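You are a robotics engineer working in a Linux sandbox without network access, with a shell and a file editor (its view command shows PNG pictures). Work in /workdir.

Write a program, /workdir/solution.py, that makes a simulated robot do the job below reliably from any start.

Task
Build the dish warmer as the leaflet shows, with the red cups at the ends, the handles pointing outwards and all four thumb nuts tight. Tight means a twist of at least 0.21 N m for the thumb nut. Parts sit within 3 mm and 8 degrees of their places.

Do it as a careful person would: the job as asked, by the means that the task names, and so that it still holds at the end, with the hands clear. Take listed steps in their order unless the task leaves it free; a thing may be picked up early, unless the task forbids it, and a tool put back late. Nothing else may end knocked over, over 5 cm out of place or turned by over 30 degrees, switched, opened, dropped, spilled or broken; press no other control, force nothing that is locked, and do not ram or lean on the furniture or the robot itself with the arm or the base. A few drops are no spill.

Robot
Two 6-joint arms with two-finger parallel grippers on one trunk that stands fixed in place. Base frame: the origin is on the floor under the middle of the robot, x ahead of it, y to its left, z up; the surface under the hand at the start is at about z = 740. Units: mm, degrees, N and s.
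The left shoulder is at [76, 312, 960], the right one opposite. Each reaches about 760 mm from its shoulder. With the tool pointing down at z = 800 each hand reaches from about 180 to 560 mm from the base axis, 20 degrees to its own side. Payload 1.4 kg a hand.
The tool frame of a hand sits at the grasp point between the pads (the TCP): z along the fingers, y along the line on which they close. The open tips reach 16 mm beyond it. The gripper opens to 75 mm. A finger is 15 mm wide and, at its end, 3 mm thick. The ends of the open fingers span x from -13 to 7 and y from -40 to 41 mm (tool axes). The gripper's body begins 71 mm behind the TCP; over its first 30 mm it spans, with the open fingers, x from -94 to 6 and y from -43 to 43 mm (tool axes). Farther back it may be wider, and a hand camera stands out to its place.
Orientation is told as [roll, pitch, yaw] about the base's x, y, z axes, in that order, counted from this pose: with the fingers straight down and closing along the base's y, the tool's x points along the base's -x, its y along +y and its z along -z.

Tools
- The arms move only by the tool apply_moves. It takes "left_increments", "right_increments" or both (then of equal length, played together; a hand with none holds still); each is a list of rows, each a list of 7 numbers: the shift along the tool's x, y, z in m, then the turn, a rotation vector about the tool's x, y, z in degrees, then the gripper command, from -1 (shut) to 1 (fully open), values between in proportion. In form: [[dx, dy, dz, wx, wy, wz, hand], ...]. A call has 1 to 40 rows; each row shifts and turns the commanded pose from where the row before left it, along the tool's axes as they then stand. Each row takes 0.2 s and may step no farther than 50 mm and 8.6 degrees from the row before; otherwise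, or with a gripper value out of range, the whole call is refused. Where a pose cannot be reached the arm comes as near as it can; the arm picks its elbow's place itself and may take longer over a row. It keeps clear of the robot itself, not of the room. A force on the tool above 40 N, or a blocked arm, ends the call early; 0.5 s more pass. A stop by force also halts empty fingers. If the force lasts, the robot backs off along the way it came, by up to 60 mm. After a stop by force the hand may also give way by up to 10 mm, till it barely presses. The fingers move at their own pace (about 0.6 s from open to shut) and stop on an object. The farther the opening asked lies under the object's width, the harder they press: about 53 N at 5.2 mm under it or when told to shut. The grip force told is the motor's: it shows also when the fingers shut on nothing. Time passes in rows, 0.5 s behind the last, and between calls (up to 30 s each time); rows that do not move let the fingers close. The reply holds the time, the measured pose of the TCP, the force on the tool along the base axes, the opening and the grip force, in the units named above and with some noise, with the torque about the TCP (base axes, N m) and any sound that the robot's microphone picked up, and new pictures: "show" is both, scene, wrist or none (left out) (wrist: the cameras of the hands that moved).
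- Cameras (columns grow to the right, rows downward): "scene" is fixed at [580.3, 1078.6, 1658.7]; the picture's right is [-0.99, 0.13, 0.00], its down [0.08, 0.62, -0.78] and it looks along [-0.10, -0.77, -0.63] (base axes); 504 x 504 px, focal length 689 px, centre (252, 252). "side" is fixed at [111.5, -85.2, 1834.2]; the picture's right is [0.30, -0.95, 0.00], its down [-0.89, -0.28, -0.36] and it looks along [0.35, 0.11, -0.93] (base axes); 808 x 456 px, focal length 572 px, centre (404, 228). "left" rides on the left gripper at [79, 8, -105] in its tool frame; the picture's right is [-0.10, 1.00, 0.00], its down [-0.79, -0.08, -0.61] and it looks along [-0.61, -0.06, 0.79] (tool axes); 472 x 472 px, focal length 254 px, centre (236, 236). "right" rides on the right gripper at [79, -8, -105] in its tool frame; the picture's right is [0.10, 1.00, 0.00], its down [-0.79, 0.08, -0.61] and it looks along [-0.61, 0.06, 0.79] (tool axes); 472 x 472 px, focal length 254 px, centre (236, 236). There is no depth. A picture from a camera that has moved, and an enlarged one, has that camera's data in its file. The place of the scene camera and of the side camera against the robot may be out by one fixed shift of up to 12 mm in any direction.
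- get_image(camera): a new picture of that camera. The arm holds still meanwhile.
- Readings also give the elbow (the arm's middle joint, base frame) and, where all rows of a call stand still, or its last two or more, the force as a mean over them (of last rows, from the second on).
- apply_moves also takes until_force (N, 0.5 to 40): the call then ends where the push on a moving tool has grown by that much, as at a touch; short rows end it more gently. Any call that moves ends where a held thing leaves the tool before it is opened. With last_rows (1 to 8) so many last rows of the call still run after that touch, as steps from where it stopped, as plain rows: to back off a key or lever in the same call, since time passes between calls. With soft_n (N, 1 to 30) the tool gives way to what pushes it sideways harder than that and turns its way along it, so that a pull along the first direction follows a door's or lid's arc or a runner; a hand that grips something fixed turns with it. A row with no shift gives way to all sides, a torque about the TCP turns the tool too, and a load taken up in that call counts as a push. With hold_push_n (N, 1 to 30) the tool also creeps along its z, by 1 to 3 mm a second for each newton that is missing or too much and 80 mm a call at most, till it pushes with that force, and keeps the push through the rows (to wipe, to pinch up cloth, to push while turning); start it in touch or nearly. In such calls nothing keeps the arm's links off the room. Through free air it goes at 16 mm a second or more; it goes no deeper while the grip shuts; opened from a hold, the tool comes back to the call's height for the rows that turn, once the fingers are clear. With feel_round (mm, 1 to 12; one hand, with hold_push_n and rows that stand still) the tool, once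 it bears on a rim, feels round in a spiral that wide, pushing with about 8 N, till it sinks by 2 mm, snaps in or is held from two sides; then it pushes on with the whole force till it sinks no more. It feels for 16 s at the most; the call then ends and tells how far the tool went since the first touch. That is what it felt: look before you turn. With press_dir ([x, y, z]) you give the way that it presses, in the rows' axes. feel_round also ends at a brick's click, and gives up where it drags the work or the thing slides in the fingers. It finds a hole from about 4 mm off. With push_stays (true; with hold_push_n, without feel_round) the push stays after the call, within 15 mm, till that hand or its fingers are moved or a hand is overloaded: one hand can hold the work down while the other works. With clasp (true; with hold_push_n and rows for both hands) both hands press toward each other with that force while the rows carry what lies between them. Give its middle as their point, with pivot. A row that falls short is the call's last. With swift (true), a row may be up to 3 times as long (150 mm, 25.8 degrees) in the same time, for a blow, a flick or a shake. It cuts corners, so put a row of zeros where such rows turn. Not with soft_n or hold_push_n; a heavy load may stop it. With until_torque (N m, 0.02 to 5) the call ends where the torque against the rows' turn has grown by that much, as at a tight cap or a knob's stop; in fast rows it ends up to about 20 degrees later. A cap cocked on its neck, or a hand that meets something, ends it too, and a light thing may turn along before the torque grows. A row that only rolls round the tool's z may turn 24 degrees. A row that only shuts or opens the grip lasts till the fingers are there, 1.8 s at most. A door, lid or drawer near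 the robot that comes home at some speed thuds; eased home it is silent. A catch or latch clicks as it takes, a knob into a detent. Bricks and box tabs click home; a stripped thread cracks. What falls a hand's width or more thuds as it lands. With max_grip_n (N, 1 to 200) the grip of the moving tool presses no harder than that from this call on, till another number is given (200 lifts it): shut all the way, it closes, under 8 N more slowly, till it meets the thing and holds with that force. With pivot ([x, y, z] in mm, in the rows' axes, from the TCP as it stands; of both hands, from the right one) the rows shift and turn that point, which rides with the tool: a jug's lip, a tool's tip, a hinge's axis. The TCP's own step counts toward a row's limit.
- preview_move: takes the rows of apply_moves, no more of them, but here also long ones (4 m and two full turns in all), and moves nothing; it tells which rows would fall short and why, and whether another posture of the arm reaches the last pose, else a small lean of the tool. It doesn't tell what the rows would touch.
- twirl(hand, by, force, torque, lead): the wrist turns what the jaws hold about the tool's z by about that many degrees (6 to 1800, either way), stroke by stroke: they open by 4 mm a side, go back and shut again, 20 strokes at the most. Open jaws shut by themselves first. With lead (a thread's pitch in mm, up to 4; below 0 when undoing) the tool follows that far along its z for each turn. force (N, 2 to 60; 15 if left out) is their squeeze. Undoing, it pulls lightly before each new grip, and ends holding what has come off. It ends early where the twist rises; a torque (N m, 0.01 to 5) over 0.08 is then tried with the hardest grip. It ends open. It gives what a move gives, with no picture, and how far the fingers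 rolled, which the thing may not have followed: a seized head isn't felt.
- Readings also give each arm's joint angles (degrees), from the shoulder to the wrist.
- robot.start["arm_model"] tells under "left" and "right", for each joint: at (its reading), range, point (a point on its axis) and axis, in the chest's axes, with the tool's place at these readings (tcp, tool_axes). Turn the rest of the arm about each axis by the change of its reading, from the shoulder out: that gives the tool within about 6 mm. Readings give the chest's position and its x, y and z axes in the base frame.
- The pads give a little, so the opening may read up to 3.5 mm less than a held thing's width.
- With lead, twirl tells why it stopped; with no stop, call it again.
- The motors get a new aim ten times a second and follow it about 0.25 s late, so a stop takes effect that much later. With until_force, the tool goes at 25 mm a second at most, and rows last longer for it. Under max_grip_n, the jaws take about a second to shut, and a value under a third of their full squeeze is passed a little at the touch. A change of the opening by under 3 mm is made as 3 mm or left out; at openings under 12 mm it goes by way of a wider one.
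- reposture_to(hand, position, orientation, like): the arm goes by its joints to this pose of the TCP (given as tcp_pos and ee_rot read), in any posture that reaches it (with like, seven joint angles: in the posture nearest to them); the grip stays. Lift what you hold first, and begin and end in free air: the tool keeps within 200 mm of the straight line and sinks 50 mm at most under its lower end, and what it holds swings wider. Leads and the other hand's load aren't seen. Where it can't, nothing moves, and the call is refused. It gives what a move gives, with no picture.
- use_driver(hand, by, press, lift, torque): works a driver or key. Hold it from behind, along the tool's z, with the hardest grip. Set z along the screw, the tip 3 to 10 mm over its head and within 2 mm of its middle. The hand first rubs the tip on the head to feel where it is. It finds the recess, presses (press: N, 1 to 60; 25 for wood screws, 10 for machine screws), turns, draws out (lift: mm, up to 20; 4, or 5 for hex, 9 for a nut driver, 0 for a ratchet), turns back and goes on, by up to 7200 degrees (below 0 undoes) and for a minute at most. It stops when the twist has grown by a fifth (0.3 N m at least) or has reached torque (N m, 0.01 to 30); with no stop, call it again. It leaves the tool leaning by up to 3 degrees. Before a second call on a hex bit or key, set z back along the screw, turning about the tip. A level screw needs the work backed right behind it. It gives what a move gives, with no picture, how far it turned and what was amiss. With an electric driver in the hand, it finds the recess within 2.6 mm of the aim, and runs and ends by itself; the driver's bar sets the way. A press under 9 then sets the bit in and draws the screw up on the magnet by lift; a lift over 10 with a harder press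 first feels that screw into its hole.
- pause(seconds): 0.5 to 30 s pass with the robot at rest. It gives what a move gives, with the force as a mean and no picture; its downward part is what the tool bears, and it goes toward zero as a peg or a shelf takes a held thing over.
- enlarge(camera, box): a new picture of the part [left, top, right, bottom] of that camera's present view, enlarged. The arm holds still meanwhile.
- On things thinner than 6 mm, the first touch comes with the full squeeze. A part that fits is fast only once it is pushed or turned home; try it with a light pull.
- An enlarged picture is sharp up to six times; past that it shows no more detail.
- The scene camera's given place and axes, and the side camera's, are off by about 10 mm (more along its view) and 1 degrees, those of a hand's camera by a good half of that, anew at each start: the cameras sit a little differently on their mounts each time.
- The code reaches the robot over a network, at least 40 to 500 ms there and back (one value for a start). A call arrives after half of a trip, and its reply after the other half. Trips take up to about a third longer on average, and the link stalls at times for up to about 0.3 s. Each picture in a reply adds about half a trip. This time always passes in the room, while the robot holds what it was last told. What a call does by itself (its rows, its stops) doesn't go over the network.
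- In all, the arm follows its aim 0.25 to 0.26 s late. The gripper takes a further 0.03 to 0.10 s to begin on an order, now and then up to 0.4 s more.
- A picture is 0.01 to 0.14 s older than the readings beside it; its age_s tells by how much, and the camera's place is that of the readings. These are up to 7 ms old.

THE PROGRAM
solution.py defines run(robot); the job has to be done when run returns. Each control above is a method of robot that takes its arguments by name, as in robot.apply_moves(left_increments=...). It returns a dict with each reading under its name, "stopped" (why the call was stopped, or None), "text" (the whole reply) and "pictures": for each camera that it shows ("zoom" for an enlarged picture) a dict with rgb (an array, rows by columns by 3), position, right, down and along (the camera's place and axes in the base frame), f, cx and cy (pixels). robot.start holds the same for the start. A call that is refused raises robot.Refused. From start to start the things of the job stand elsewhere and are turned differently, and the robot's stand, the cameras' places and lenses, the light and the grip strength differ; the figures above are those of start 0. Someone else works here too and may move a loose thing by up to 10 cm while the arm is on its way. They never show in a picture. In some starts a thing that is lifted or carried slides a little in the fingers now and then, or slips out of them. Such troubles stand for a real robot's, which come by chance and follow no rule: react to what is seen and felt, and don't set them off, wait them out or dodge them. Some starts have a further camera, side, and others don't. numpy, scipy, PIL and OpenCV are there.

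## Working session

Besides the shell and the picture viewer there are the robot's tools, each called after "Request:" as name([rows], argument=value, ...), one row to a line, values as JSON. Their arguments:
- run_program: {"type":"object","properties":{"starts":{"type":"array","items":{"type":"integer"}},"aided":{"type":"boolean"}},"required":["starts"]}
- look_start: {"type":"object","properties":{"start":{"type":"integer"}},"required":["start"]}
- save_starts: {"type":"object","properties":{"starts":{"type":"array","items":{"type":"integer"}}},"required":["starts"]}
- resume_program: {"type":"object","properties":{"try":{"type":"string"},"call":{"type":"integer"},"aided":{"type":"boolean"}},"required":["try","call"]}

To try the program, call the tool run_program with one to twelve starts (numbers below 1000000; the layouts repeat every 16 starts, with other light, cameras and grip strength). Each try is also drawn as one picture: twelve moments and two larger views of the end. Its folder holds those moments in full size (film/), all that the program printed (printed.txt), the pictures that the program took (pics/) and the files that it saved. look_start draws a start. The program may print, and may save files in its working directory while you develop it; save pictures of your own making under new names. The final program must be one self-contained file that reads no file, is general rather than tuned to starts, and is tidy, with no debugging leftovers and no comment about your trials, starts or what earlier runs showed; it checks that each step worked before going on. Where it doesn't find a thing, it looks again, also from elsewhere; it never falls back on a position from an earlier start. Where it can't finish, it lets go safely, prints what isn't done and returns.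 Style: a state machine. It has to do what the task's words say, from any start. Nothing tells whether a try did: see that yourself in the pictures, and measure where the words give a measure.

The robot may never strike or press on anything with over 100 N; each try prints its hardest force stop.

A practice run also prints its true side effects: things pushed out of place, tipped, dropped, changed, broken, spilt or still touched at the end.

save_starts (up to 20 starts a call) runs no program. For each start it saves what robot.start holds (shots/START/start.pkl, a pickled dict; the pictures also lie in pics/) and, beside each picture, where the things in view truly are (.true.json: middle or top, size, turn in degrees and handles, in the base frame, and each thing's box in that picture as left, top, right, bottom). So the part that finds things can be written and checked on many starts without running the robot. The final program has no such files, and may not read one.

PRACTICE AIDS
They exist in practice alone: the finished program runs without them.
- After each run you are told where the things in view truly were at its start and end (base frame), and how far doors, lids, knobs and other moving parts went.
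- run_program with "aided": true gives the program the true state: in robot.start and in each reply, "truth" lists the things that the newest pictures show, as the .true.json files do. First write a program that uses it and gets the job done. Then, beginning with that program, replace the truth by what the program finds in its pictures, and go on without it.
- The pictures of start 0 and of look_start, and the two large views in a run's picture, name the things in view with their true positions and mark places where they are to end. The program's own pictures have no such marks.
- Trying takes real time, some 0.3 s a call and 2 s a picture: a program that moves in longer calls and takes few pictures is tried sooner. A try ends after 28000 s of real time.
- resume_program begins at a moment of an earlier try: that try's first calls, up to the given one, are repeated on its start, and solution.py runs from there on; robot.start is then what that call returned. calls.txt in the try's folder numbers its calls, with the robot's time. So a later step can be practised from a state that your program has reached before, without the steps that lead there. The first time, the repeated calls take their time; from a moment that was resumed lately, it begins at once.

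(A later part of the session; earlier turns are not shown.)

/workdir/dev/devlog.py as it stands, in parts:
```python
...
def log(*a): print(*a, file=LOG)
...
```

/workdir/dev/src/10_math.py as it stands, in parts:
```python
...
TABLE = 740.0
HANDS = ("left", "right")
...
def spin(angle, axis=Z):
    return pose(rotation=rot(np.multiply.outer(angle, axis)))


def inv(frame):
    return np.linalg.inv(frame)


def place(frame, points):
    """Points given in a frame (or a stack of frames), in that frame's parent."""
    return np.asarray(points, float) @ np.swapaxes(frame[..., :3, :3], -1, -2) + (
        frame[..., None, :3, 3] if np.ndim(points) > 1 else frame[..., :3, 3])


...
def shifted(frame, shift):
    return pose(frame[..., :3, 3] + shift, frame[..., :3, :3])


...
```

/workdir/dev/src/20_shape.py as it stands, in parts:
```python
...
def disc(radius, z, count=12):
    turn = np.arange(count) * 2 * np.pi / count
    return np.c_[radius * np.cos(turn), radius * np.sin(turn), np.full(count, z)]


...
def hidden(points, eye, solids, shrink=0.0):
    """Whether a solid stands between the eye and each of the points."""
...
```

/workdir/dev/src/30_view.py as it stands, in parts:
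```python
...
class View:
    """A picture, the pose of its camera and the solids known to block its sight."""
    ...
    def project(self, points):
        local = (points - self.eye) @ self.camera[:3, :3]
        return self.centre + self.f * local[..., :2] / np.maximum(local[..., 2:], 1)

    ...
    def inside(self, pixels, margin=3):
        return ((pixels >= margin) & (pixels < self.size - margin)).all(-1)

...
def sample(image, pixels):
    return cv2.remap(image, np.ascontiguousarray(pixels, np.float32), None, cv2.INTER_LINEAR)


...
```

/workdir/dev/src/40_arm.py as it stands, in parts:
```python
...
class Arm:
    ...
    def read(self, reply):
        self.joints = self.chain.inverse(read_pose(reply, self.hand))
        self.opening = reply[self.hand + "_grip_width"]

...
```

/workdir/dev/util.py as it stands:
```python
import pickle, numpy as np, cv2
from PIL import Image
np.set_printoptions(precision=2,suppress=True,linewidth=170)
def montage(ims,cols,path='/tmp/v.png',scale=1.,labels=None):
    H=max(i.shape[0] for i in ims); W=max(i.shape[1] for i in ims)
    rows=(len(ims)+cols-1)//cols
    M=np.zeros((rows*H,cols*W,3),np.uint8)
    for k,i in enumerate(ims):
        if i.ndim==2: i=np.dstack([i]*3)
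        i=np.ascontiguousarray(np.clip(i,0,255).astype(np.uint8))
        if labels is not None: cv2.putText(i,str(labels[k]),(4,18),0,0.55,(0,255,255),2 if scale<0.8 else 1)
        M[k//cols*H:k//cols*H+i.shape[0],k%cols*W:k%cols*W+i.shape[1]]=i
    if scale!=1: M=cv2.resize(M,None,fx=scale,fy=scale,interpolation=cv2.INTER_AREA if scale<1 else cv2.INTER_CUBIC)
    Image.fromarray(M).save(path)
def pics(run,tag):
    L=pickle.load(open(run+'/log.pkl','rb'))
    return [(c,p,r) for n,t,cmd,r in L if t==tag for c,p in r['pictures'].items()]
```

```bash
cd /workdir; cat dev/src/50_move.py dev/x1.py dev/devlog.py dev/load.py
```

```text
# ---------------------------------------------------------------- free paths and viewpoints

SKY = 75.0    # no loose part stands higher than this over the table


def hand_clearance(tools, opening, solids, enough, load=np.zeros((0, 3))):
    """How far the hand, with the points of its load, stays from everything at each pose."""
    balls = np.vstack([hand_balls(round(opening)), np.c_[load, np.zeros(len(load))]])
    return clearance(place(tools, balls[:, :3]), balls[:, 3], solids, enough).min(-1)


def free_path(arm, goal, solids, load=np.zeros((0, 3))):
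    """Postures from here to the goal, raised in the middle as far as it takes."""
    share = np.linspace(0, 1, 31)
    floor = hull(corners((-500, -1000, 0), (1200, 1000, TABLE + SKY - 25)))
    solids = np.concatenate([solids, floor[None]])
    best = None
    for lift in (0, 4, 9, 15, 22, 30, 40):
        bump = lift * np.sin(np.pi * share) ** 0.6
        path = arm.joints + np.outer(share, goal - arm.joints) + np.outer(bump, [0, -1, 0.4, 0, 0, 0])
        room = hand_clearance(arm.tool_at(path), max(arm.opening, arm.jaws), solids, 30, load)
        wanted = np.minimum(30, np.minimum(room[0] + 150 * share, room[-1] + 150 * (1 - share)))
        spare = (room - wanted).min()
        if best is None or spare > best[0]:
            best = spare, path
        if spare > -2:
            break
    return arm.paced(best[1])


def viewpoints(arm, target, distances, elevations, lowest):
    """Many postures from which the hand's camera has the target in the free part of its view."""
    count = 6000
    azimuth, rise = RANDOM.uniform(0, 360, count), RANDOM.uniform(*elevations, count)
    camera = spin(azimuth) @ spin(-90 - rise, X) @ spin(RANDOM.uniform(-180, 180, count))
    camera = shifted(camera, target)
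    camera = camera @ pose(np.outer(-RANDOM.uniform(*distances, count), Z)) @ spin(-22, X)
    tools = camera @ inv(arm.mount)
    joints = arm.joints_for(tools)
    tcp = tools[:, :3, 3]
    good = (arm.room(joints) > 3) & (tools[:, 2, 2] < -0.6) & (tcp[:, 2] > TABLE + lowest)
    good &= (np.minimum(tcp[:, 0], camera[:, 0, 3]) > 150) & (tcp[:, 1] * arm.side > -120)
    return joints[good]


def varied(postures, count, known):
    """Some of the postures that differ most from one another and from the known ones."""
    chosen = list(known)
    for _ in range(min(count, len(postures))):
        apart = np.linalg.norm((postures[:, None] - chosen) * [1, 1, 1, 1, 1, 0.5], axis=2).min(1)
        chosen.append(postures[apart.argmax()])
    return sorted(chosen[len(known):], key=lambda joints: joints[5])

def run(robot):
    rig = Rig(robot); arms = list(rig.arms.values()); cal = Calibration(arms); out = dict(truth=robot.start['truth'], views=[], moves=[])
    BASE = base_shape()
    b = [t for t in robot.start['truth'] if t['name'] == 'warmer base'][0]
    base = shifted(spin(b['yaw'] + 2), [b['centre'][0] + 8, b['centre'][1] - 8, TABLE])
    def go(arm, q, solids=NOTHING):
        path = free_path(arm, q, solids); rig.follow({arm: path})
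        log(arm.hand, len(path), 'err', arm.joints - q, gap(arm.tool_at(q), arm.tool)[:3], 'c', arm.friction.state[:, 0], 'b', arm.friction.state[:, 1])
    def over(arm, x, y, z, yaw, tilt): return arm.joints_for(pose([x, y * arm.side, TABLE + z], rot(yaw * arm.side * Z) @ rot(-tilt * Y) @ DOWN))
    for arm in arms:
        q = arm.joints; rig.anchor(arm); log('anchor', arm.joints - q)
        go(arm, over(arm, 260, 430, 250, 10, 0))
        for w in (49, 30):
            rig.jaws(arm, w); v = rig.look(arm, box=(116, 170, 356, 410)); v = View(dict(rgb=v.rgb, f=v.f, cx=v.centre[0] + .5, cy=v.centre[1] + .5), arm.given_mount)
            f = max((fit([v], finger_outline(arm.opening), np.eye(4), spread(7, 7, .6, .6)) for _ in range(4)), key=lambda f: f.support)
            log('fingers', arm.opening, f.support, f.frame[:3, 3]); cal.add_fingers(arm, f)
        rig.jaws(arm, 0)
    cal.solve(); cal.add_place(base)
    for arm in arms:
        go(arm, over(arm, 340, 170, 290, -40, 12)); out['views'].append(keep(rig.look(arm), tag='first', hand=arm.hand))
        qs = viewpoints(arm, base[:3, 3], (260, 400), (45, 85), 170); log('viewpoints', len(qs))
        for k, q in enumerate([None] + varied(qs, 7, [arm.joints])):
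            if q is not None: go(arm, q, BASE.solids_at(base))
            t = time.process_time()
            v = rig.look(arm, place(base, corners((-165, -65, 0), (165, 65, 30))), 20)
            wide = spread(14, 8, 2, 3) if k < 3 else spread(6, 4, 1, 1.5)
            f = max((fit([v], BASE, base, wide) for _ in range(4)), key=lambda f: f.support)
            log('  base sup %.2f seen %.2f f %.0f' % (f.support, f.seen, v.f), gap(base, f.frame))
            out['views'].append(keep(v, tag='cal', hand=arm.hand, frame=f.frame))
            if f.support > .45: cal.add_sighting(arm, v, f); base = cal.solve()
            log('  cpu %.2f' % (time.process_time() - t))
        go(arm, over(arm, 260, 430, 250, 10, 0), BASE.solids_at(base))
    log('base', base[:3, 3], heading(base), b)
    r = cal.residuals(np.concatenate([arm.errors for arm in arms] + cal.places)); log('rms', np.sqrt(np.mean(r ** 2)), abs(r).max())
    for arm in arms:
        log(arm.errors)
        for p in ((400, 240, 270, 8, 24), (390, 440, 250, -12, 16), (340, 330, 260, 0, 5)):
            q = over(arm, *p); log('room', arm.room(q)); go(arm, q)
            for box in ((0, 0, 256, 256), (216, 0, 472, 256)): out['views'].append(keep(rig.look(arm, box=box), tag='survey', hand=arm.hand))
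        go(arm, over(arm, 260, 430, 250, 10, 0))
    pickle.dump(out, open('out.pkl', 'wb'))

# ---- dev only: logging
import pickle, time, sys
np.set_printoptions(precision=2, suppress=True, linewidth=200)
LOG = open('log.txt', 'w', buffering=1)
def log(*a): print(*a, file=LOG)
def keep(view, **k):
    return dict(rgb=cv2.imencode('.png', view.rgb)[1], f=view.f, cx=view.centre[0] + .5, cy=view.centre[1] + .5, camera=view.camera, screens=view.screens, **k)
"""exec the source parts into the caller's namespace (dev only)"""
import glob,os
os.environ.setdefault('OMP_NUM_THREADS','1')
for _f in sorted(glob.glob('/workdir/dev/src/*.py')): exec(compile(open(_f).read(),_f,'exec'))
exec(open('/workdir/dev/util.py').read())
import time
def cam_of(p): return pose(p['position'],Rotation.from_matrix(np.array([p['right'],p['down'],p['along']]).T).as_matrix())
def overlay(view,items,im=None,s=1,col=(255,0,255),screens=NOTHING):
    if im is None: im=cv2.resize(view.rgb,None,fx=s,fy=s,interpolation=cv2.INTER_CUBIC)
    for shape,frame in items:
        t=Trace(view,shape,frame,screens)
        for p in t.pixels: cv2.circle(im,(int((p[0]+.5)*s*8-4),int((p[1]+.5)*s*8-4)),7,col,-1,cv2.LINE_AA,3)
    return im
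```

View /workdir/start0/pics/000_scene.png

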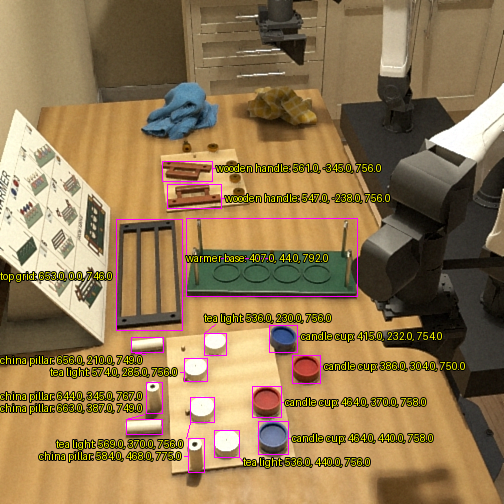

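```bash
cd /workdir; cat dev/util.py; for s in 18 23 24; do echo == $s; grep -E "base sup|^base|rms" runs/010_start$s/log.txt | cut -c1-110 | head -12; done
```

```text
import pickle, numpy as np, cv2
from PIL import Image
np.set_printoptions(precision=2,suppress=True,linewidth=170)
def montage(ims,cols,path='/tmp/v.png',scale=1.,labels=None):
    H=max(i.shape[0] for i in ims); W=max(i.shape[1] for i in ims)
    rows=(len(ims)+cols-1)//cols
    M=np.zeros((rows*H,cols*W,3),np.uint8)
    for k,i in enumerate(ims):
        if i.ndim==2: i=np.dstack([i]*3)
        i=np.ascontiguousarray(np.clip(i,0,255).astype(np.uint8))
        if labels is not None: cv2.putText(i,str(labels[k]),(4,18),0,0.55,(0,255,255),2 if scale<0.8 else 1)
        M[k//cols*H:k//cols*H+i.shape[0],k%cols*W:k%cols*W+i.shape[1]]=i
    if scale!=1: M=cv2.resize(M,None,fx=scale,fy=scale,interpolation=cv2.INTER_AREA if scale<1 else cv2.INTER_CUBIC)
    Image.fromarray(M).save(path)
def pics(run,tag):
    L=pickle.load(open(run+'/log.pkl','rb'))
    return [(c,p,r) for n,t,cmd,r in L if t==tag for c,p in r['pictures'].items()]
== 18
  base sup 0.81 seen 0.41 f 659 [21.41 -3.11 26.7  -3.32 -2.22  3.13]
  base sup 0.82 seen 0.79 f 430 [-26.87  -7.57   0.76  -2.78  -0.01  -3.36]
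  base sup 0.78 seen 0.83 f 322 [  3.73  -2.83 -17.66  -0.4   -1.74  -1.46]
  base sup 0.27 seen 0.77 f 342 [ 5.3   1.09  0.95 -0.74 -1.16  1.16]
  base sup 0.80 seen 0.82 f 407 [ -5.08  13.77 -11.14   0.75   0.22  -0.27]
  base sup 0.80 seen 0.78 f 326 [ 1.18  1.37 -0.57  1.31 -0.    0.13]
  base sup 0.77 seen 0.79 f 356 [-3.97  5.32 -7.5   0.68  0.28  0.49]
  base sup 0.79 seen 0.76 f 283 [ 0.94  2.41 -0.4  -0.01  0.61  0.19]
  base sup 0.84 seen 0.64 f 560 [-0.   -0.51 -6.3   0.07  2.15  0.2 ]
  base sup 0.81 seen 0.79 f 383 [ 3.02 -1.25 -0.64 -0.33  0.33 -0.11]
  base sup 0.83 seen 0.77 f 424 [ 1.25 -0.32 -1.2   0.21  0.45 -0.02]
  base sup 0.84 seen 0.77 f 401 [ 0.3   0.98  3.35 -0.22  0.25  0.48]
== 23
  base sup 0.83 seen 0.61 f 774 [ 1.92 -1.97  8.71 -0.29 -2.44 -3.33]
  base sup 0.81 seen 0.86 f 320 [-5.98 -8.22  1.63 -1.22 -1.51 -2.31]
  base sup 0.84 seen 0.82 f 476 [ 5.85  1.62  2.21 -0.02 -1.64  0.67]
  base sup 0.85 seen 0.78 f 419 [-1.35 -3.27  4.06 -0.34  0.21  1.01]
  base sup 0.85 seen 0.75 f 421 [ 0.26  3.14 -0.73  0.1   0.12  0.16]
  base sup 0.81 seen 0.76 f 281 [ 4.26 -0.39  1.78 -0.01 -0.41  0.09]
  base sup 0.20 seen 0.68 f 344 [-5.38 10.11 -1.23 -0.14  0.5   0.33]
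  base sup 0.86 seen 0.74 f 369 [1.23 1.88 0.74 0.37 0.11 0.27]
  base sup 0.73 seen 0.74 f 446 [19.42  7.47  5.04 -0.13 -1.52 -0.34]
  base sup 0.71 seen 0.76 f 303 [ 5.25 -2.52 -1.18 -0.72  0.06 -0.75]
  base sup 0.74 seen 0.78 f 391 [ 0.92 -1.09  0.89 -0.01 -0.05 -0.22]
  base sup 0.75 seen 0.78 f 374 [ 0.73 -0.18  4.22 -0.14 -0.05  0.38]
== 24
  base sup 0.44 seen 0.71 f 745 [-47.   -22.72 -26.28   4.34   6.06  -1.83]
  base sup 0.81 seen 0.83 f 469 [-25.11  31.02 -24.3    3.02   4.85  -3.45]
  base sup 0.79 seen 0.87 f 383 [-33.44  34.41 -17.87   4.29   4.41  -1.34]
  base sup 0.11 seen 0.77 f 411 [-12.69  -8.29  -3.39  -0.23  -0.41   0.56]
  base sup 0.65 seen 0.78 f 378 [  3.57 -15.28  28.41  -2.29   0.08   1.87]
  base sup 0.21 seen 0.82 f 392 [-7.68 -0.26 -3.75  0.39 -0.61  3.1 ]
  base sup 0.13 seen 0.78 f 352 [-6.34  3.65 -2.19  0.27  1.02 -0.55]
  base sup 0.83 seen 0.67 f 408 [ 0.8  -0.49  5.88 -0.09 -1.09  0.57]
  base sup 0.80 seen 0.72 f 478 [ 2.36 11.   12.65  0.43 -3.88  3.41]
  base sup 0.78 seen 0.78 f 400 [-14.86   7.46  15.56   1.97  -1.91  -0.11]
  base sup 0.80 seen 0.77 f 344 [-22.45   9.81  -6.83   1.92  -0.38   0.74]
  base sup 0.79 seen 0.81 f 375 [-7.12  5.76 -5.61  0.99  2.69  0.32]
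```

```bash
cd /workdir; cat > /tmp/a.py <<'E'
exec(open('/workdir/dev/load.py').read())
o=pickle.load(open('runs/010_start19/out.pkl','rb'))
V=[v for v in o['views'] if v['tag']=='survey']
ims=[cv2.imdecode(v['rgb'],1) for v in V]
print(ims[0].shape,V[0]['f'])
montage([ims[k] for k in (0,1,2,3,6,7,8,9)],4,scale=0.8)
E
python3 /tmp/a.py
```

```text
(472, 472, 3) 468.6
```

View /tmp/v.png

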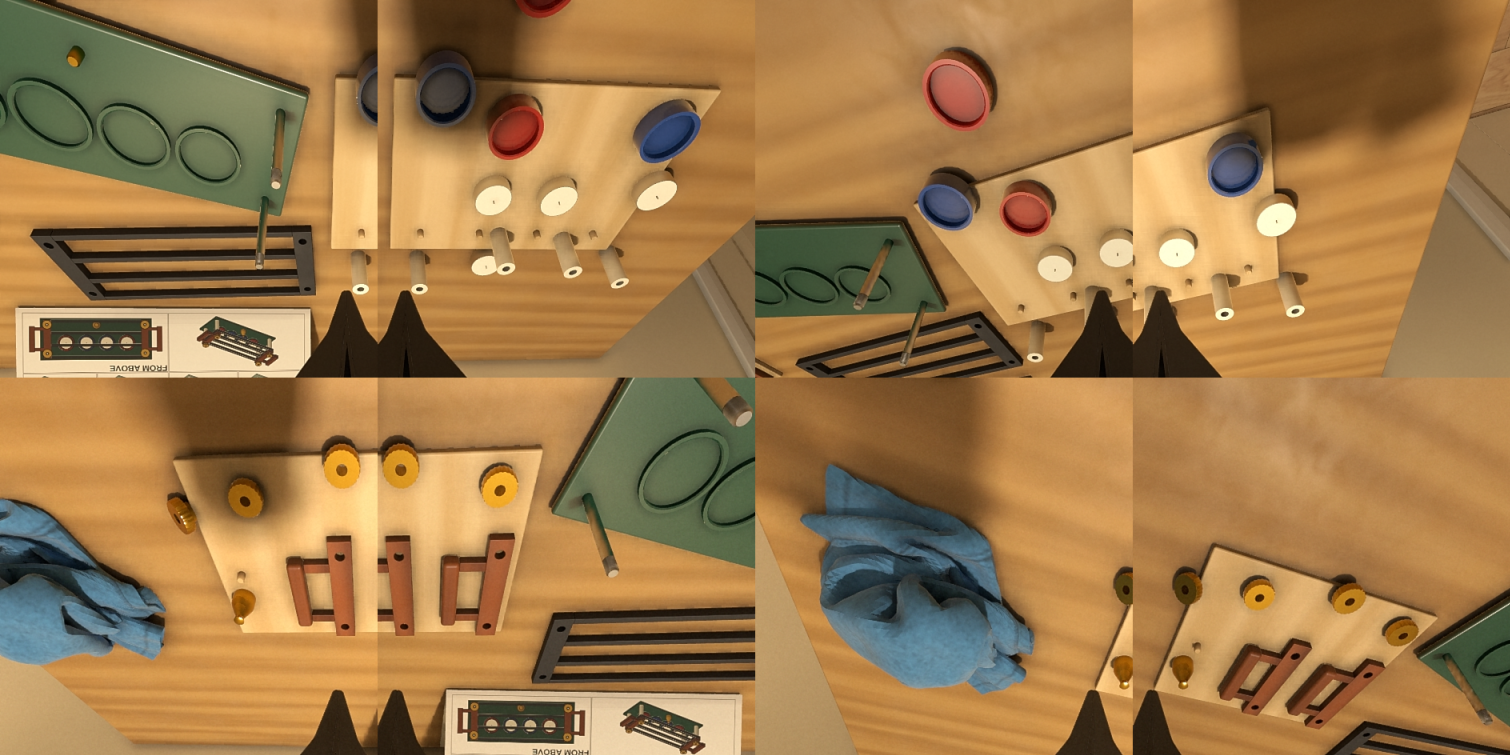

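```bash
cd /workdir; cat > /tmp/a.py <<'E'
exec(open('/workdir/dev/load.py').read())
o=pickle.load(open('runs/010_start19/out.pkl','rb'))
for t in o['truth']: print({k:v for k,v in t.items() if k not in('boxes','box')})
E
python3 /tmp/a.py | cut -c1-220; tail -12 runs/010_start19/log.txt | cut -c1-200
```

```text
{'name': 'warmer base', 'centre': [462.0, 48.0, 792.0], 'size': [330.0, 130.0, 105.0], 'yaw': -106.0, 'tilt': 0, 'foot_top_z': [740.0, 845.0]}
{'name': 'top grid', 'centre': [656.0, 67.0, 746.0], 'size': [312.0, 120.0, 12.0], 'yaw': -88.0, 'tilt': 0, 'foot_top_z': [740.0, 752.0]}
{'name': 'candle cup', 'centre': [364.0, 343.0, 750.0], 'size': [47.0, 47.0, 20.0], 'yaw': 104.0, 'tilt': 0, 'foot_top_z': [740.0, 760.0]}
{'name': 'tea light', 'centre': [527.0, 522.0, 756.0], 'size': [38.0, 38.0, 16.0], 'yaw': -84.0, 'tilt': 0, 'foot_top_z': [748.0, 764.0]}
{'name': 'candle cup', 'centre': [464.0, 490.0, 758.0], 'size': [47.0, 47.0, 20.0], 'yaw': -90.0, 'tilt': 0, 'foot_top_z': [748.0, 768.0]}
{'name': 'tea light', 'centre': [536.0, 420.0, 756.0], 'size': [38.0, 38.0, 16.0], 'yaw': -90.0, 'tilt': 0, 'foot_top_z': [748.0, 764.0]}
{'name': 'candle cup', 'centre': [436.0, 285.0, 758.0], 'size': [47.0, 47.0, 20.0], 'yaw': -88.0, 'tilt': 0, 'foot_top_z': [748.0, 768.0]}
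{'name': 'tea light', 'centre': [536.0, 350.0, 756.0], 'size': [38.0, 38.0, 16.0], 'yaw': -90.0, 'tilt': 0, 'foot_top_z': [748.0, 764.0]}
{'name': 'candle cup', 'centre': [464.0, 350.0, 758.0], 'size': [47.0, 47.0, 20.0], 'yaw': -90.0, 'tilt': 0, 'foot_top_z': [748.0, 768.0]}
{'name': 'tea light', 'centre': [644.0, 370.0, 748.0], 'size': [38.0, 38.0, 16.0], 'yaw': 81.0, 'tilt': 0, 'foot_top_z': [740.0, 756.0]}
{'name': 'china pillar', 'centre': [632.0, 532.0, 767.0], 'size': [20.0, 20.0, 55.0], 'yaw': 92.0, 'tilt': 0, 'foot_top_z': [740.0, 795.0]}
{'name': 'china pillar', 'centre': [602.0, 455.0, 775.0], 'size': [20.0, 20.0, 55.0], 'yaw': 103.0, 'tilt': 0, 'foot_top_z': [748.0, 803.0]}
{'name': 'china pillar', 'centre': [642.0, 280.0, 767.0], 'size': [20.0, 20.0, 55.0], 'yaw': 85.0, 'tilt': 0, 'foot_top_z': [740.0, 795.0]}
{'name': 'china pillar', 'centre': [596.0, 374.0, 775.0], 'size': [20.0, 20.0, 55.0], 'yaw': 115.0, 'tilt': 0, 'foot_top_z': [748.0, 803.0]}
{'name': 'wooden handle', 'centre': [558.0, -186.0, 756.0], 'size': [63.0, 120.0, 16.0], 'yaw': -90.0, 'tilt': 0, 'foot_top_z': [748.0, 764.0]}
{'name': 'wooden handle', 'centre': [558.0, -279.0, 756.0], 'size': [63.0, 120.0, 16.0], 'yaw': -90.0, 'tilt': 0, 'foot_top_z': [748.0, 764.0]}
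left 5 err [-0.09 -0.08  0.53 -0.44  0.05  0.37] [-0.57  0.24 -1.91] c [-0.03  0.11 -0.33 -0.   -0.06 -0.1 ] b [0.08 1.05 1.16 1.   0.69 0.85]
room 7.641020282419191
left 3 err [-0.07  0.1  -0.22  0.3  -0.02 -0.26] [-0.36  0.44  0.54] c [-0.01  0.08 -0.26 -0.07 -0.06 -0.04] b [0.1  1.08 1.23 0.93 0.7  0.91]
left 4 err [ 0.16  0.15 -0.1   0.21  0.36  0.08] [-0.48  0.11  0.06] c [-0.06  0.05 -0.24 -0.12 -0.13 -0.07] b [0.14 1.11 1.26 0.89 0.62 0.93]
[-0.04  0.62 -0.03 -0.36  0.01  0.18 -0.03 -1.8  -0.82 -0.21 -0.87 -0.01 -1.56  4.5   5.38  0.1   0.33 -0.13]
room 25.357667962040388
right 6 err [ 0.05  0.62  0.14 -0.02  0.24  0.21] [ 0.16 -0.23 -4.2 ] c [-0.04 -0.   -0.33  0.07  0.06 -0.09] b [0.25 0.93 1.13 0.93 0.86 0.66]
room 17.24984982525484
right 5 err [-1.03  0.07  0.54 -0.55 -0.12 -0.18] [-2.16 -5.87 -2.8 ] c [ 0.19 -0.01 -0.41  0.18  0.08 -0.05] b [0.01 0.92 1.21 1.04 0.83 0.61]
room 8.397424944275429
right 4 err [-0.41  0.53 -0.26  0.58  0.14 -0.41] [-1.35 -2.62 -1.13] c [ 0.3  -0.19 -0.33  0.03  0.05  0.05] b [0.11 1.09 1.29 0.9  0.8  0.71]
right 3 err [-0.1  -0.21 -0.02  0.44  0.38 -0.17] [-2.43 -0.52  1.27] c [ 0.32 -0.14 -0.32 -0.06 -0.03  0.11] b [0.08 1.04 1.29 0.81 0.72 0.66]
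```

```bash
cd /workdir; cat > dev/data.py <<'E'
exec(open('/workdir/dev/load.py').read())
def mkview(v): return View(dict(rgb=cv2.imdecode(v['rgb'],1),f=v['f'],cx=v['cx'],cy=v['cy']),v['camera'],v['screens'])
def loadrun(path):
    o=pickle.load(open(path+'/out.pkl','rb'))
    for v in o['views']: v['view']=mkview(v)
    b=[t for t in o['truth'] if t['name']=='warmer base'][0]
    tb=shifted(spin(b['yaw']),[b['centre'][0],b['centre'][1],TABLE])
    import re
    l=[x for x in open(path+'/log.txt') if x.startswith('base ')][0]
    n=[float(x) for x in re.findall(r'-?\d+\.\d*',l)[:4]]
    mb=shifted(spin(n[3]),n[:3]); o['base']=mb; o['align']=mb@inv(tb)
    for t in o['truth']: t['at']=place(o['align'],t['centre'])
    return o
RUNS=['runs/010_start%d'%s for s in range(17,29) if s!=24]
E
cat > /tmp/a.py <<'E'
exec(open('/workdir/dev/data.py').read())
import matplotlib; matplotlib.use('Agg')
E
python3 /tmp/a.py; cat > /tmp/a.py <<'E'
exec(open('/workdir/dev/data.py').read())
def feat(c): 
    c=np.log(np.asarray(c,float)+4); return np.stack([c[...,0]-c[...,1],c[...,2]-c[...,1],c[...,1]],-1)
S={}
for r in RUNS:
    o=loadrun(r); tab={}
    for hand in HANDS:
        m=[]
        for v in o['views']:
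            if v['hand']!=hand: continue
            V=v['view']; g=np.array([[x,y,TABLE] for x in range(170,720,15) for y in range(-550,550,15)],float)
            p=V.project(g); k=V.inside(p)&~hidden(g,V.eye,V.screens)&((g-V.eye)@V.camera[:3,2]>50)
            m.append(np.median(feat(sample(V.rgb,p[k][None])[0]),0))
        m=np.array(m); tab[hand]=m[0]; print(r[-2:],hand,m[0],'survey',m[-6:].mean(0),m[-6:].std(0))
    for v in o['views']:
        if v['tag']!='survey': continue
        V=v['view']
        for t in o['truth']:
            n=t['name']; c=t['at'].copy()
            if n=='candle cup': P=c+disc(10,4)
            elif n=='tea light': P=c+disc(10,8)
            elif n=='china pillar': P=c+disc(3,0)
            else: continue
            p=V.project(P)
            if V.inside(p).all() and not hidden(P,V.eye,V.screens).any():
                f=np.median(feat(sample(V.rgb,p[None])[0]),0)-tab[v['hand']]
                if n=='candle cup': n='blue' if f[0]<-.2 else 'red'
                if n=='china pillar': n+='_up' if t['tilt']<20 else '_ly'
                S.setdefault(n,[]).append(f)
for n,f in S.items(): print(n,len(f)); print(np.percentile(f,[1,10,50,90,99],axis=0).T)
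E
python3 /tmp/a.py
```

```text
17 left [ 0.33 -0.55  4.84] survey [ 0.31 -0.5   4.84] [0.03 0.07 0.07]
17 right [ 0.36 -0.57  4.83] survey [ 0.34 -0.53  4.84] [0.02 0.06 0.11]
18 left [ 0.29 -0.52  5.06] survey [ 0.27 -0.48  5.07] [0.03 0.08 0.05]
18 right [ 0.3  -0.56  5.03] survey [ 0.29 -0.54  5.1 ] [0.02 0.05 0.1 ]
19 left [ 0.32 -0.59  4.74] survey [ 0.28 -0.49  4.88] [0.02 0.01 0.1 ]
19 right [ 0.32 -0.56  4.98] survey [ 0.32 -0.55  4.91] [0.01 0.03 0.06]
20 left [ 0.34 -0.56  4.96] survey [ 0.33 -0.54  5.02] [0.02 0.05 0.05]
20 right [ 0.33 -0.58  4.75] survey [ 0.31 -0.51  4.83] [0.02 0.06 0.09]
21 left [ 0.32 -0.58  4.9 ] survey [ 0.3  -0.52  4.9 ] [0.02 0.04 0.1 ]
21 right [ 0.28 -0.59  4.77] survey [ 0.27 -0.58  4.81] [0.01 0.03 0.02]
22 left [ 0.27 -0.49  5.09] survey [ 0.25 -0.47  5.08] [0.03 0.07 0.07]
22 right [ 0.29 -0.54  5.05] survey [ 0.28 -0.5   5.01] [0.03 0.06 0.06]
23 left [ 0.26 -0.53  4.96] survey [ 0.25 -0.5   4.89] [0.02 0.05 0.07]
23 right [ 0.31 -0.55  4.84] survey [ 0.29 -0.5   4.77] [0.03 0.06 0.08]
25 left [ 0.29 -0.55  4.97] survey [ 0.27 -0.52  4.98] [0.02 0.06 0.05]
25 right [ 0.31 -0.55  4.87] survey [ 0.3  -0.53  4.81] [0.02 0.05 0.07]
26 left [ 0.28 -0.53  5.  ] survey [ 0.25 -0.47  5.08] [0.04 0.07 0.06]
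26 right [ 0.33 -0.55  4.9 ] survey [ 0.32 -0.53  4.9 ] [0.02 0.06 0.07]
27 left [ 0.27 -0.52  5.03] survey [ 0.25 -0.48  5.02] [0.03 0.07 0.07]
27 right [ 0.31 -0.56  5.05] survey [ 0.29 -0.53  4.94] [0.02 0.06 0.11]
28 left [ 0.32 -0.57  4.73] survey [ 0.29 -0.49  4.67] [0.02 0.02 0.09]
28 right [ 0.31 -0.51  4.76] survey [ 0.32 -0.52  4.72] [0.01 0.04 0.03]
tea light 125
[[-0.34 -0.3  -0.27 -0.21 -0.2 ]
 [ 0.33  0.34  0.4   0.51  0.53]
 [ 0.39  0.45  0.53  0.67  0.81]]
red 59
[[ 0.1   0.34  0.47  0.73  0.95]
 [ 0.06  0.22  0.27  0.37  0.4 ]
 [-1.47 -0.9  -0.48 -0.22  0.06]]
china pillar_up 87
[[-0.13 -0.12 -0.1  -0.04 -0.02]
 [ 0.05  0.08  0.17  0.22  0.23]
 [-0.37 -0.28  0.1   0.26  0.4 ]]
blue 64
[[-0.65 -0.58 -0.41 -0.31 -0.25]
 [ 0.51  0.69  0.86  0.98  1.03]
 [-1.38 -0.69 -0.46 -0.14  0.26]]
china pillar_ly 23
[[-0.34 -0.29 -0.25 -0.18 -0.16]
 [ 0.3   0.31  0.35  0.47  0.49]
 [ 0.18  0.38  0.46  0.58  0.59]]Traceback (most recent call last):
  File "/tmp/a.py", line 2, in <module>
    import matplotlib; matplotlib.use('Agg')
    ^^^^^^^^^^^^^^^^^
ModuleNotFoundError: No module named 'matplotlib'
```

```bash
cd /workdir; cat > /tmp/a.py <<'E'
exec(open('/workdir/dev/data.py').read())
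def feat(c): 
    c=np.log(cv2.GaussianBlur(np.asarray(c,np.float32),(0,0),1)+4); return c[...,0]-c[...,1],c[...,2]-c[...,1],c[...,1]
ims=[]
for r,k in ((RUNS[0],7),(RUNS[1],6),(RUNS[4],8),(RUNS[-1],9),(RUNS[0],1),(RUNS[5],1)):
    o=loadrun(r); V=[v for v in o['views'] if v['tag']=='survey'][k]['view']
    u,v,l=feat(V.rgb); m=np.zeros_like(V.rgb)+60
    m[(v<-.85)]=(255,200,0); m[(u>.45)&(v>-.55)]=(255,0,0); m[(v>0)&(u<.1)]=(0,0,255); m[(u<-.1)&(v<-.02)]=(0,160,0); m[(u<.13)&(u>-.08)&(v>-.3)&(l>5.1)]=255; m[(l<4.1)&(abs(u)<.25)&(v>-.4)&(v<.1)]=0
    ims+=[V.rgb,m]
montage(ims,4,scale=.7)
E
python3 /tmp/a.py
```

```text
(no output)
```

View /tmp/v.png

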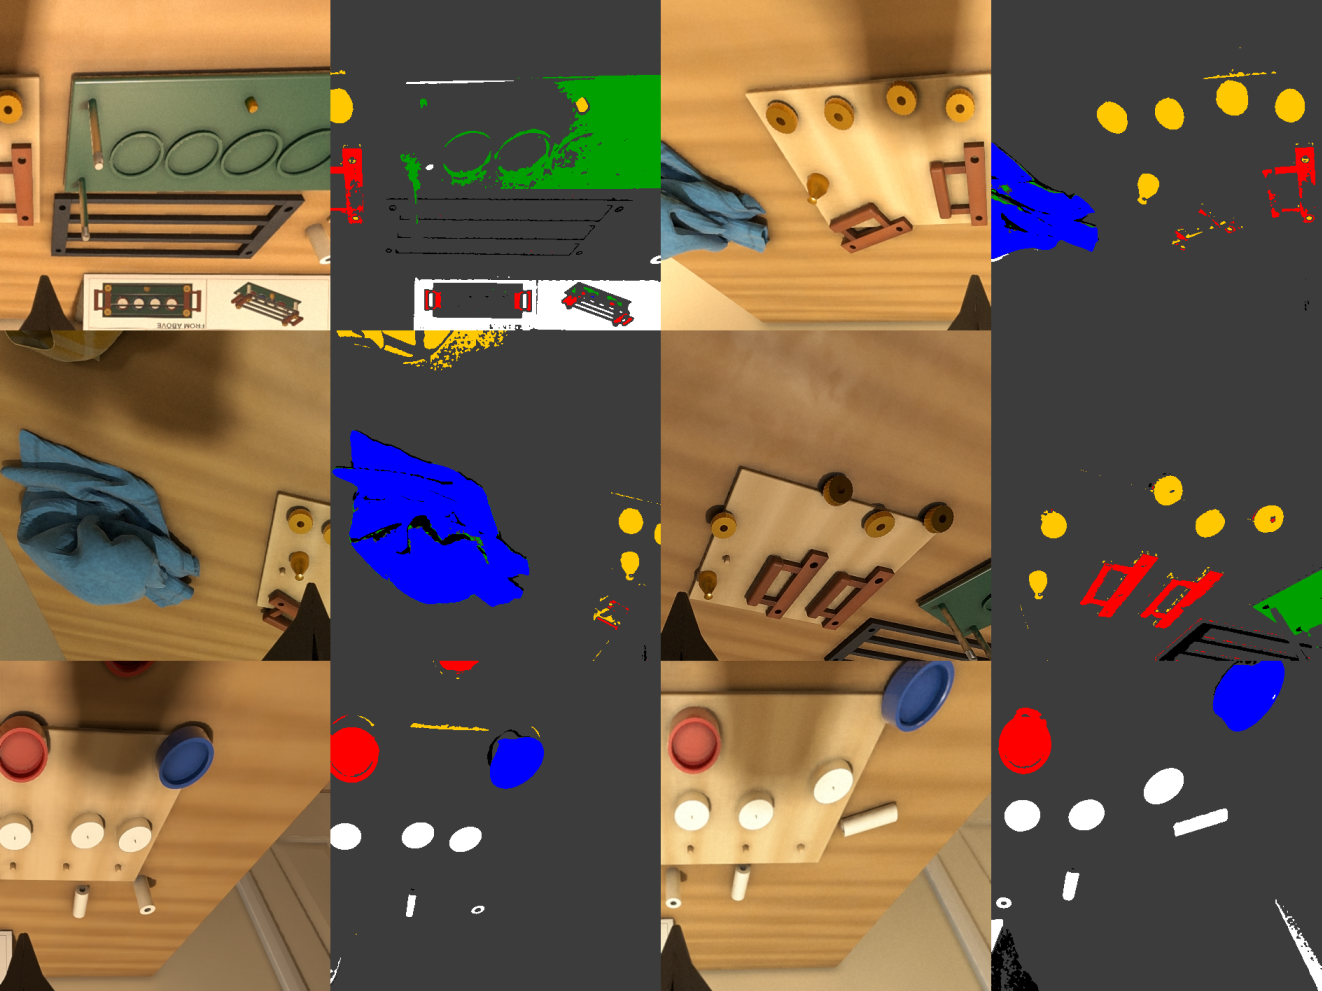

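```bash
cd /workdir; cat dev/ed.py dev/dims.py; cat > /tmp/a.py <<'E'
exec(open('/workdir/dev/data.py').read())
def feat(c): 
    c=np.log(np.asarray(c,float)+4); return np.stack([c[...,0]-c[...,1],c[...,2]-c[...,1],c[...,1]],-1)
S={}
for r in RUNS:
    o=loadrun(r)
    for v in o['views']:
        if v['tag']!='survey': continue
        V=v['view']; items=[('base',place(o['base'],[[x,y,14] for x in range(-130,131,20) for y in (-30,50)]))]
        for t in o['truth']:
            F=o['align']@shifted(spin(t['yaw']),t['centre'])
            if t['name']=='top grid': items.append(('grid',place(F,[[x,y,6] for x in(-145,145) for y in (-30,-10,10,30)])))
            if t['name']=='wooden handle' and t['tilt']<3:
                for nm,G in (('h0',F),('h90',F@spin(90)),('h180',F@spin(180)),('h270',F@spin(270))): items.append((nm,place(G,[[-20.5,y,2] for y in range(-30,31,10)])))
            if t['name']=='tea light' and abs(t['centre'][0]-536)<1: items.append(('board',place(o['align'],np.array(t['centre'])+[[-30,35,-8],[-30,-35,-8]])))
        for n,P in items:
            p=V.project(P); k=V.inside(p)&~hidden(P,V.eye,V.screens)
            if k.any(): S.setdefault(n,[]).extend(feat(sample(V.rgb,p[k][None])[0]))
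for n,f in S.items(): print(n,len(f),*np.percentile(f,[3,20,50,80,97],axis=0).T)
E
python3 /tmp/a.py
```

```text
def sub(f,a,b,n=1):
    f='/workdir/dev/src/'+f if '/' not in f else f
    s=open(f).read(); assert a in s,(f,a[:80]); assert n==0 or s.count(a)==n,(f,a[:80],s.count(a)); open(f,'w').write(s.replace(a,b))
def cut(f,a,b,new):
    """replace from marker a up to (not including) marker b"""
    f='/workdir/dev/src/'+f if '/' not in f else f
    s=open(f).read(); assert s.count(a)==1,(f,a,s.count(a)); i=s.index(a); j=s.index(b,i+len(a)) if b else len(s); open(f,'w').write(s[:i]+new+s[j:])
exec(open('/workdir/dev/load.py').read())
def fitdims(make,dims,items,free,it=6,verbose=True):
    """items: [view,frame]; joint GN on poses + dims"""
    dims=dict(dims)
    for k in range(it):
        sh=make(**dims); rows=[];res=[];W=[]; n=len(items)*6+len(free)
        alt=[make(**{**dims,f:dims[f]+0.01}) for f in free]
        for i,(v,T) in enumerate(items):
            t=Trace(v,sh,T); off,st=t.peaks(7 if k<it//2 else 3); wd=[4,3,2,1.5,1,1,.8,.8][min(7,k*8//it)]
            share=st*np.exp(-.5*(off/wd)**2); tot=share.sum(1); J=np.zeros((len(tot),n)); J[:,6*i:6*i+6]=t.across
            for j,a in enumerate(alt):
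                P=a.outline(T,v.eye)[0]
                if len(P)!=len(sh.outline(T,v.eye)[0]): P=make(**{**dims,free[j]:dims[free[j]]-0.01}).outline(T,v.eye)[0]; sg=-1
                else: sg=1
                J[:,6*len(items)+j]=sg*((P[t.keep]-t.points)*t.across[:,:3]).sum(1)/0.01
            rows.append(J); res.append((share*off).sum(1)/(tot+1e-9)); W.append(t.weight*tot/(tot+.15))
        J=np.vstack(rows); r=np.concatenate(res); w=np.concatenate(W)
        H=J.T@(J*w[:,None])+np.eye(n)*0.3; d=np.linalg.solve(H,J.T@(w*r))
        for i in range(len(items)): items[i][1]=nudged(items[i][1],d[6*i:6*i+6])
        for j,f in enumerate(free): dims[f]+=d[6*len(items)+j]
    sd=np.sqrt(np.diag(np.linalg.inv(H)))[6*len(items):]*0.5
    if verbose: print({f:(round(float(dims[f]),2),round(float(s),2)) for f,s in zip(free,sd)},'rms %.2f'%np.sqrt(w@r**2/w.sum()))
    return dims
def views(run,tag): return [View(p,cam_of(p)) for c,p,r in pics(run,tag)]
base 1154 [-0.31 -0.23 -0.18 -0.12  0.11] [-0.44 -0.38 -0.36 -0.33 -0.3 ] [4.32 4.47 4.63 4.81 5.01]
grid 226 [0.07 0.1  0.12 0.14 0.2 ] [-0.31 -0.19 -0.17 -0.15 -0.13] [3.95 4.09 4.29 4.41 4.56]
board 150 [0.07 0.17 0.2  0.25 0.34] [-0.55 -0.46 -0.41 -0.37 -0.31] [4.83 5.08 5.24 5.35 5.48]
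h0 411 [0.54 0.56 0.58 0.61 0.64] [-0.64 -0.59 -0.56 -0.52 -0.48] [4.27 4.41 4.52 4.66 4.83]
h90 432 [0.21 0.25 0.54 0.59 0.68] [-0.92 -0.59 -0.52 -0.43 -0.38] [3.54 4.28 4.54 4.92 5.19]
h180 423 [0.46 0.54 0.57 0.6  0.65] [-0.68 -0.59 -0.54 -0.5  -0.38] [4.09 4.28 4.43 4.62 4.8 ]
h270 421 [0.22 0.38 0.55 0.6  0.67] [-1.11 -0.66 -0.56 -0.47 -0.38] [3.16 4.03 4.44 4.68 5.03]
```

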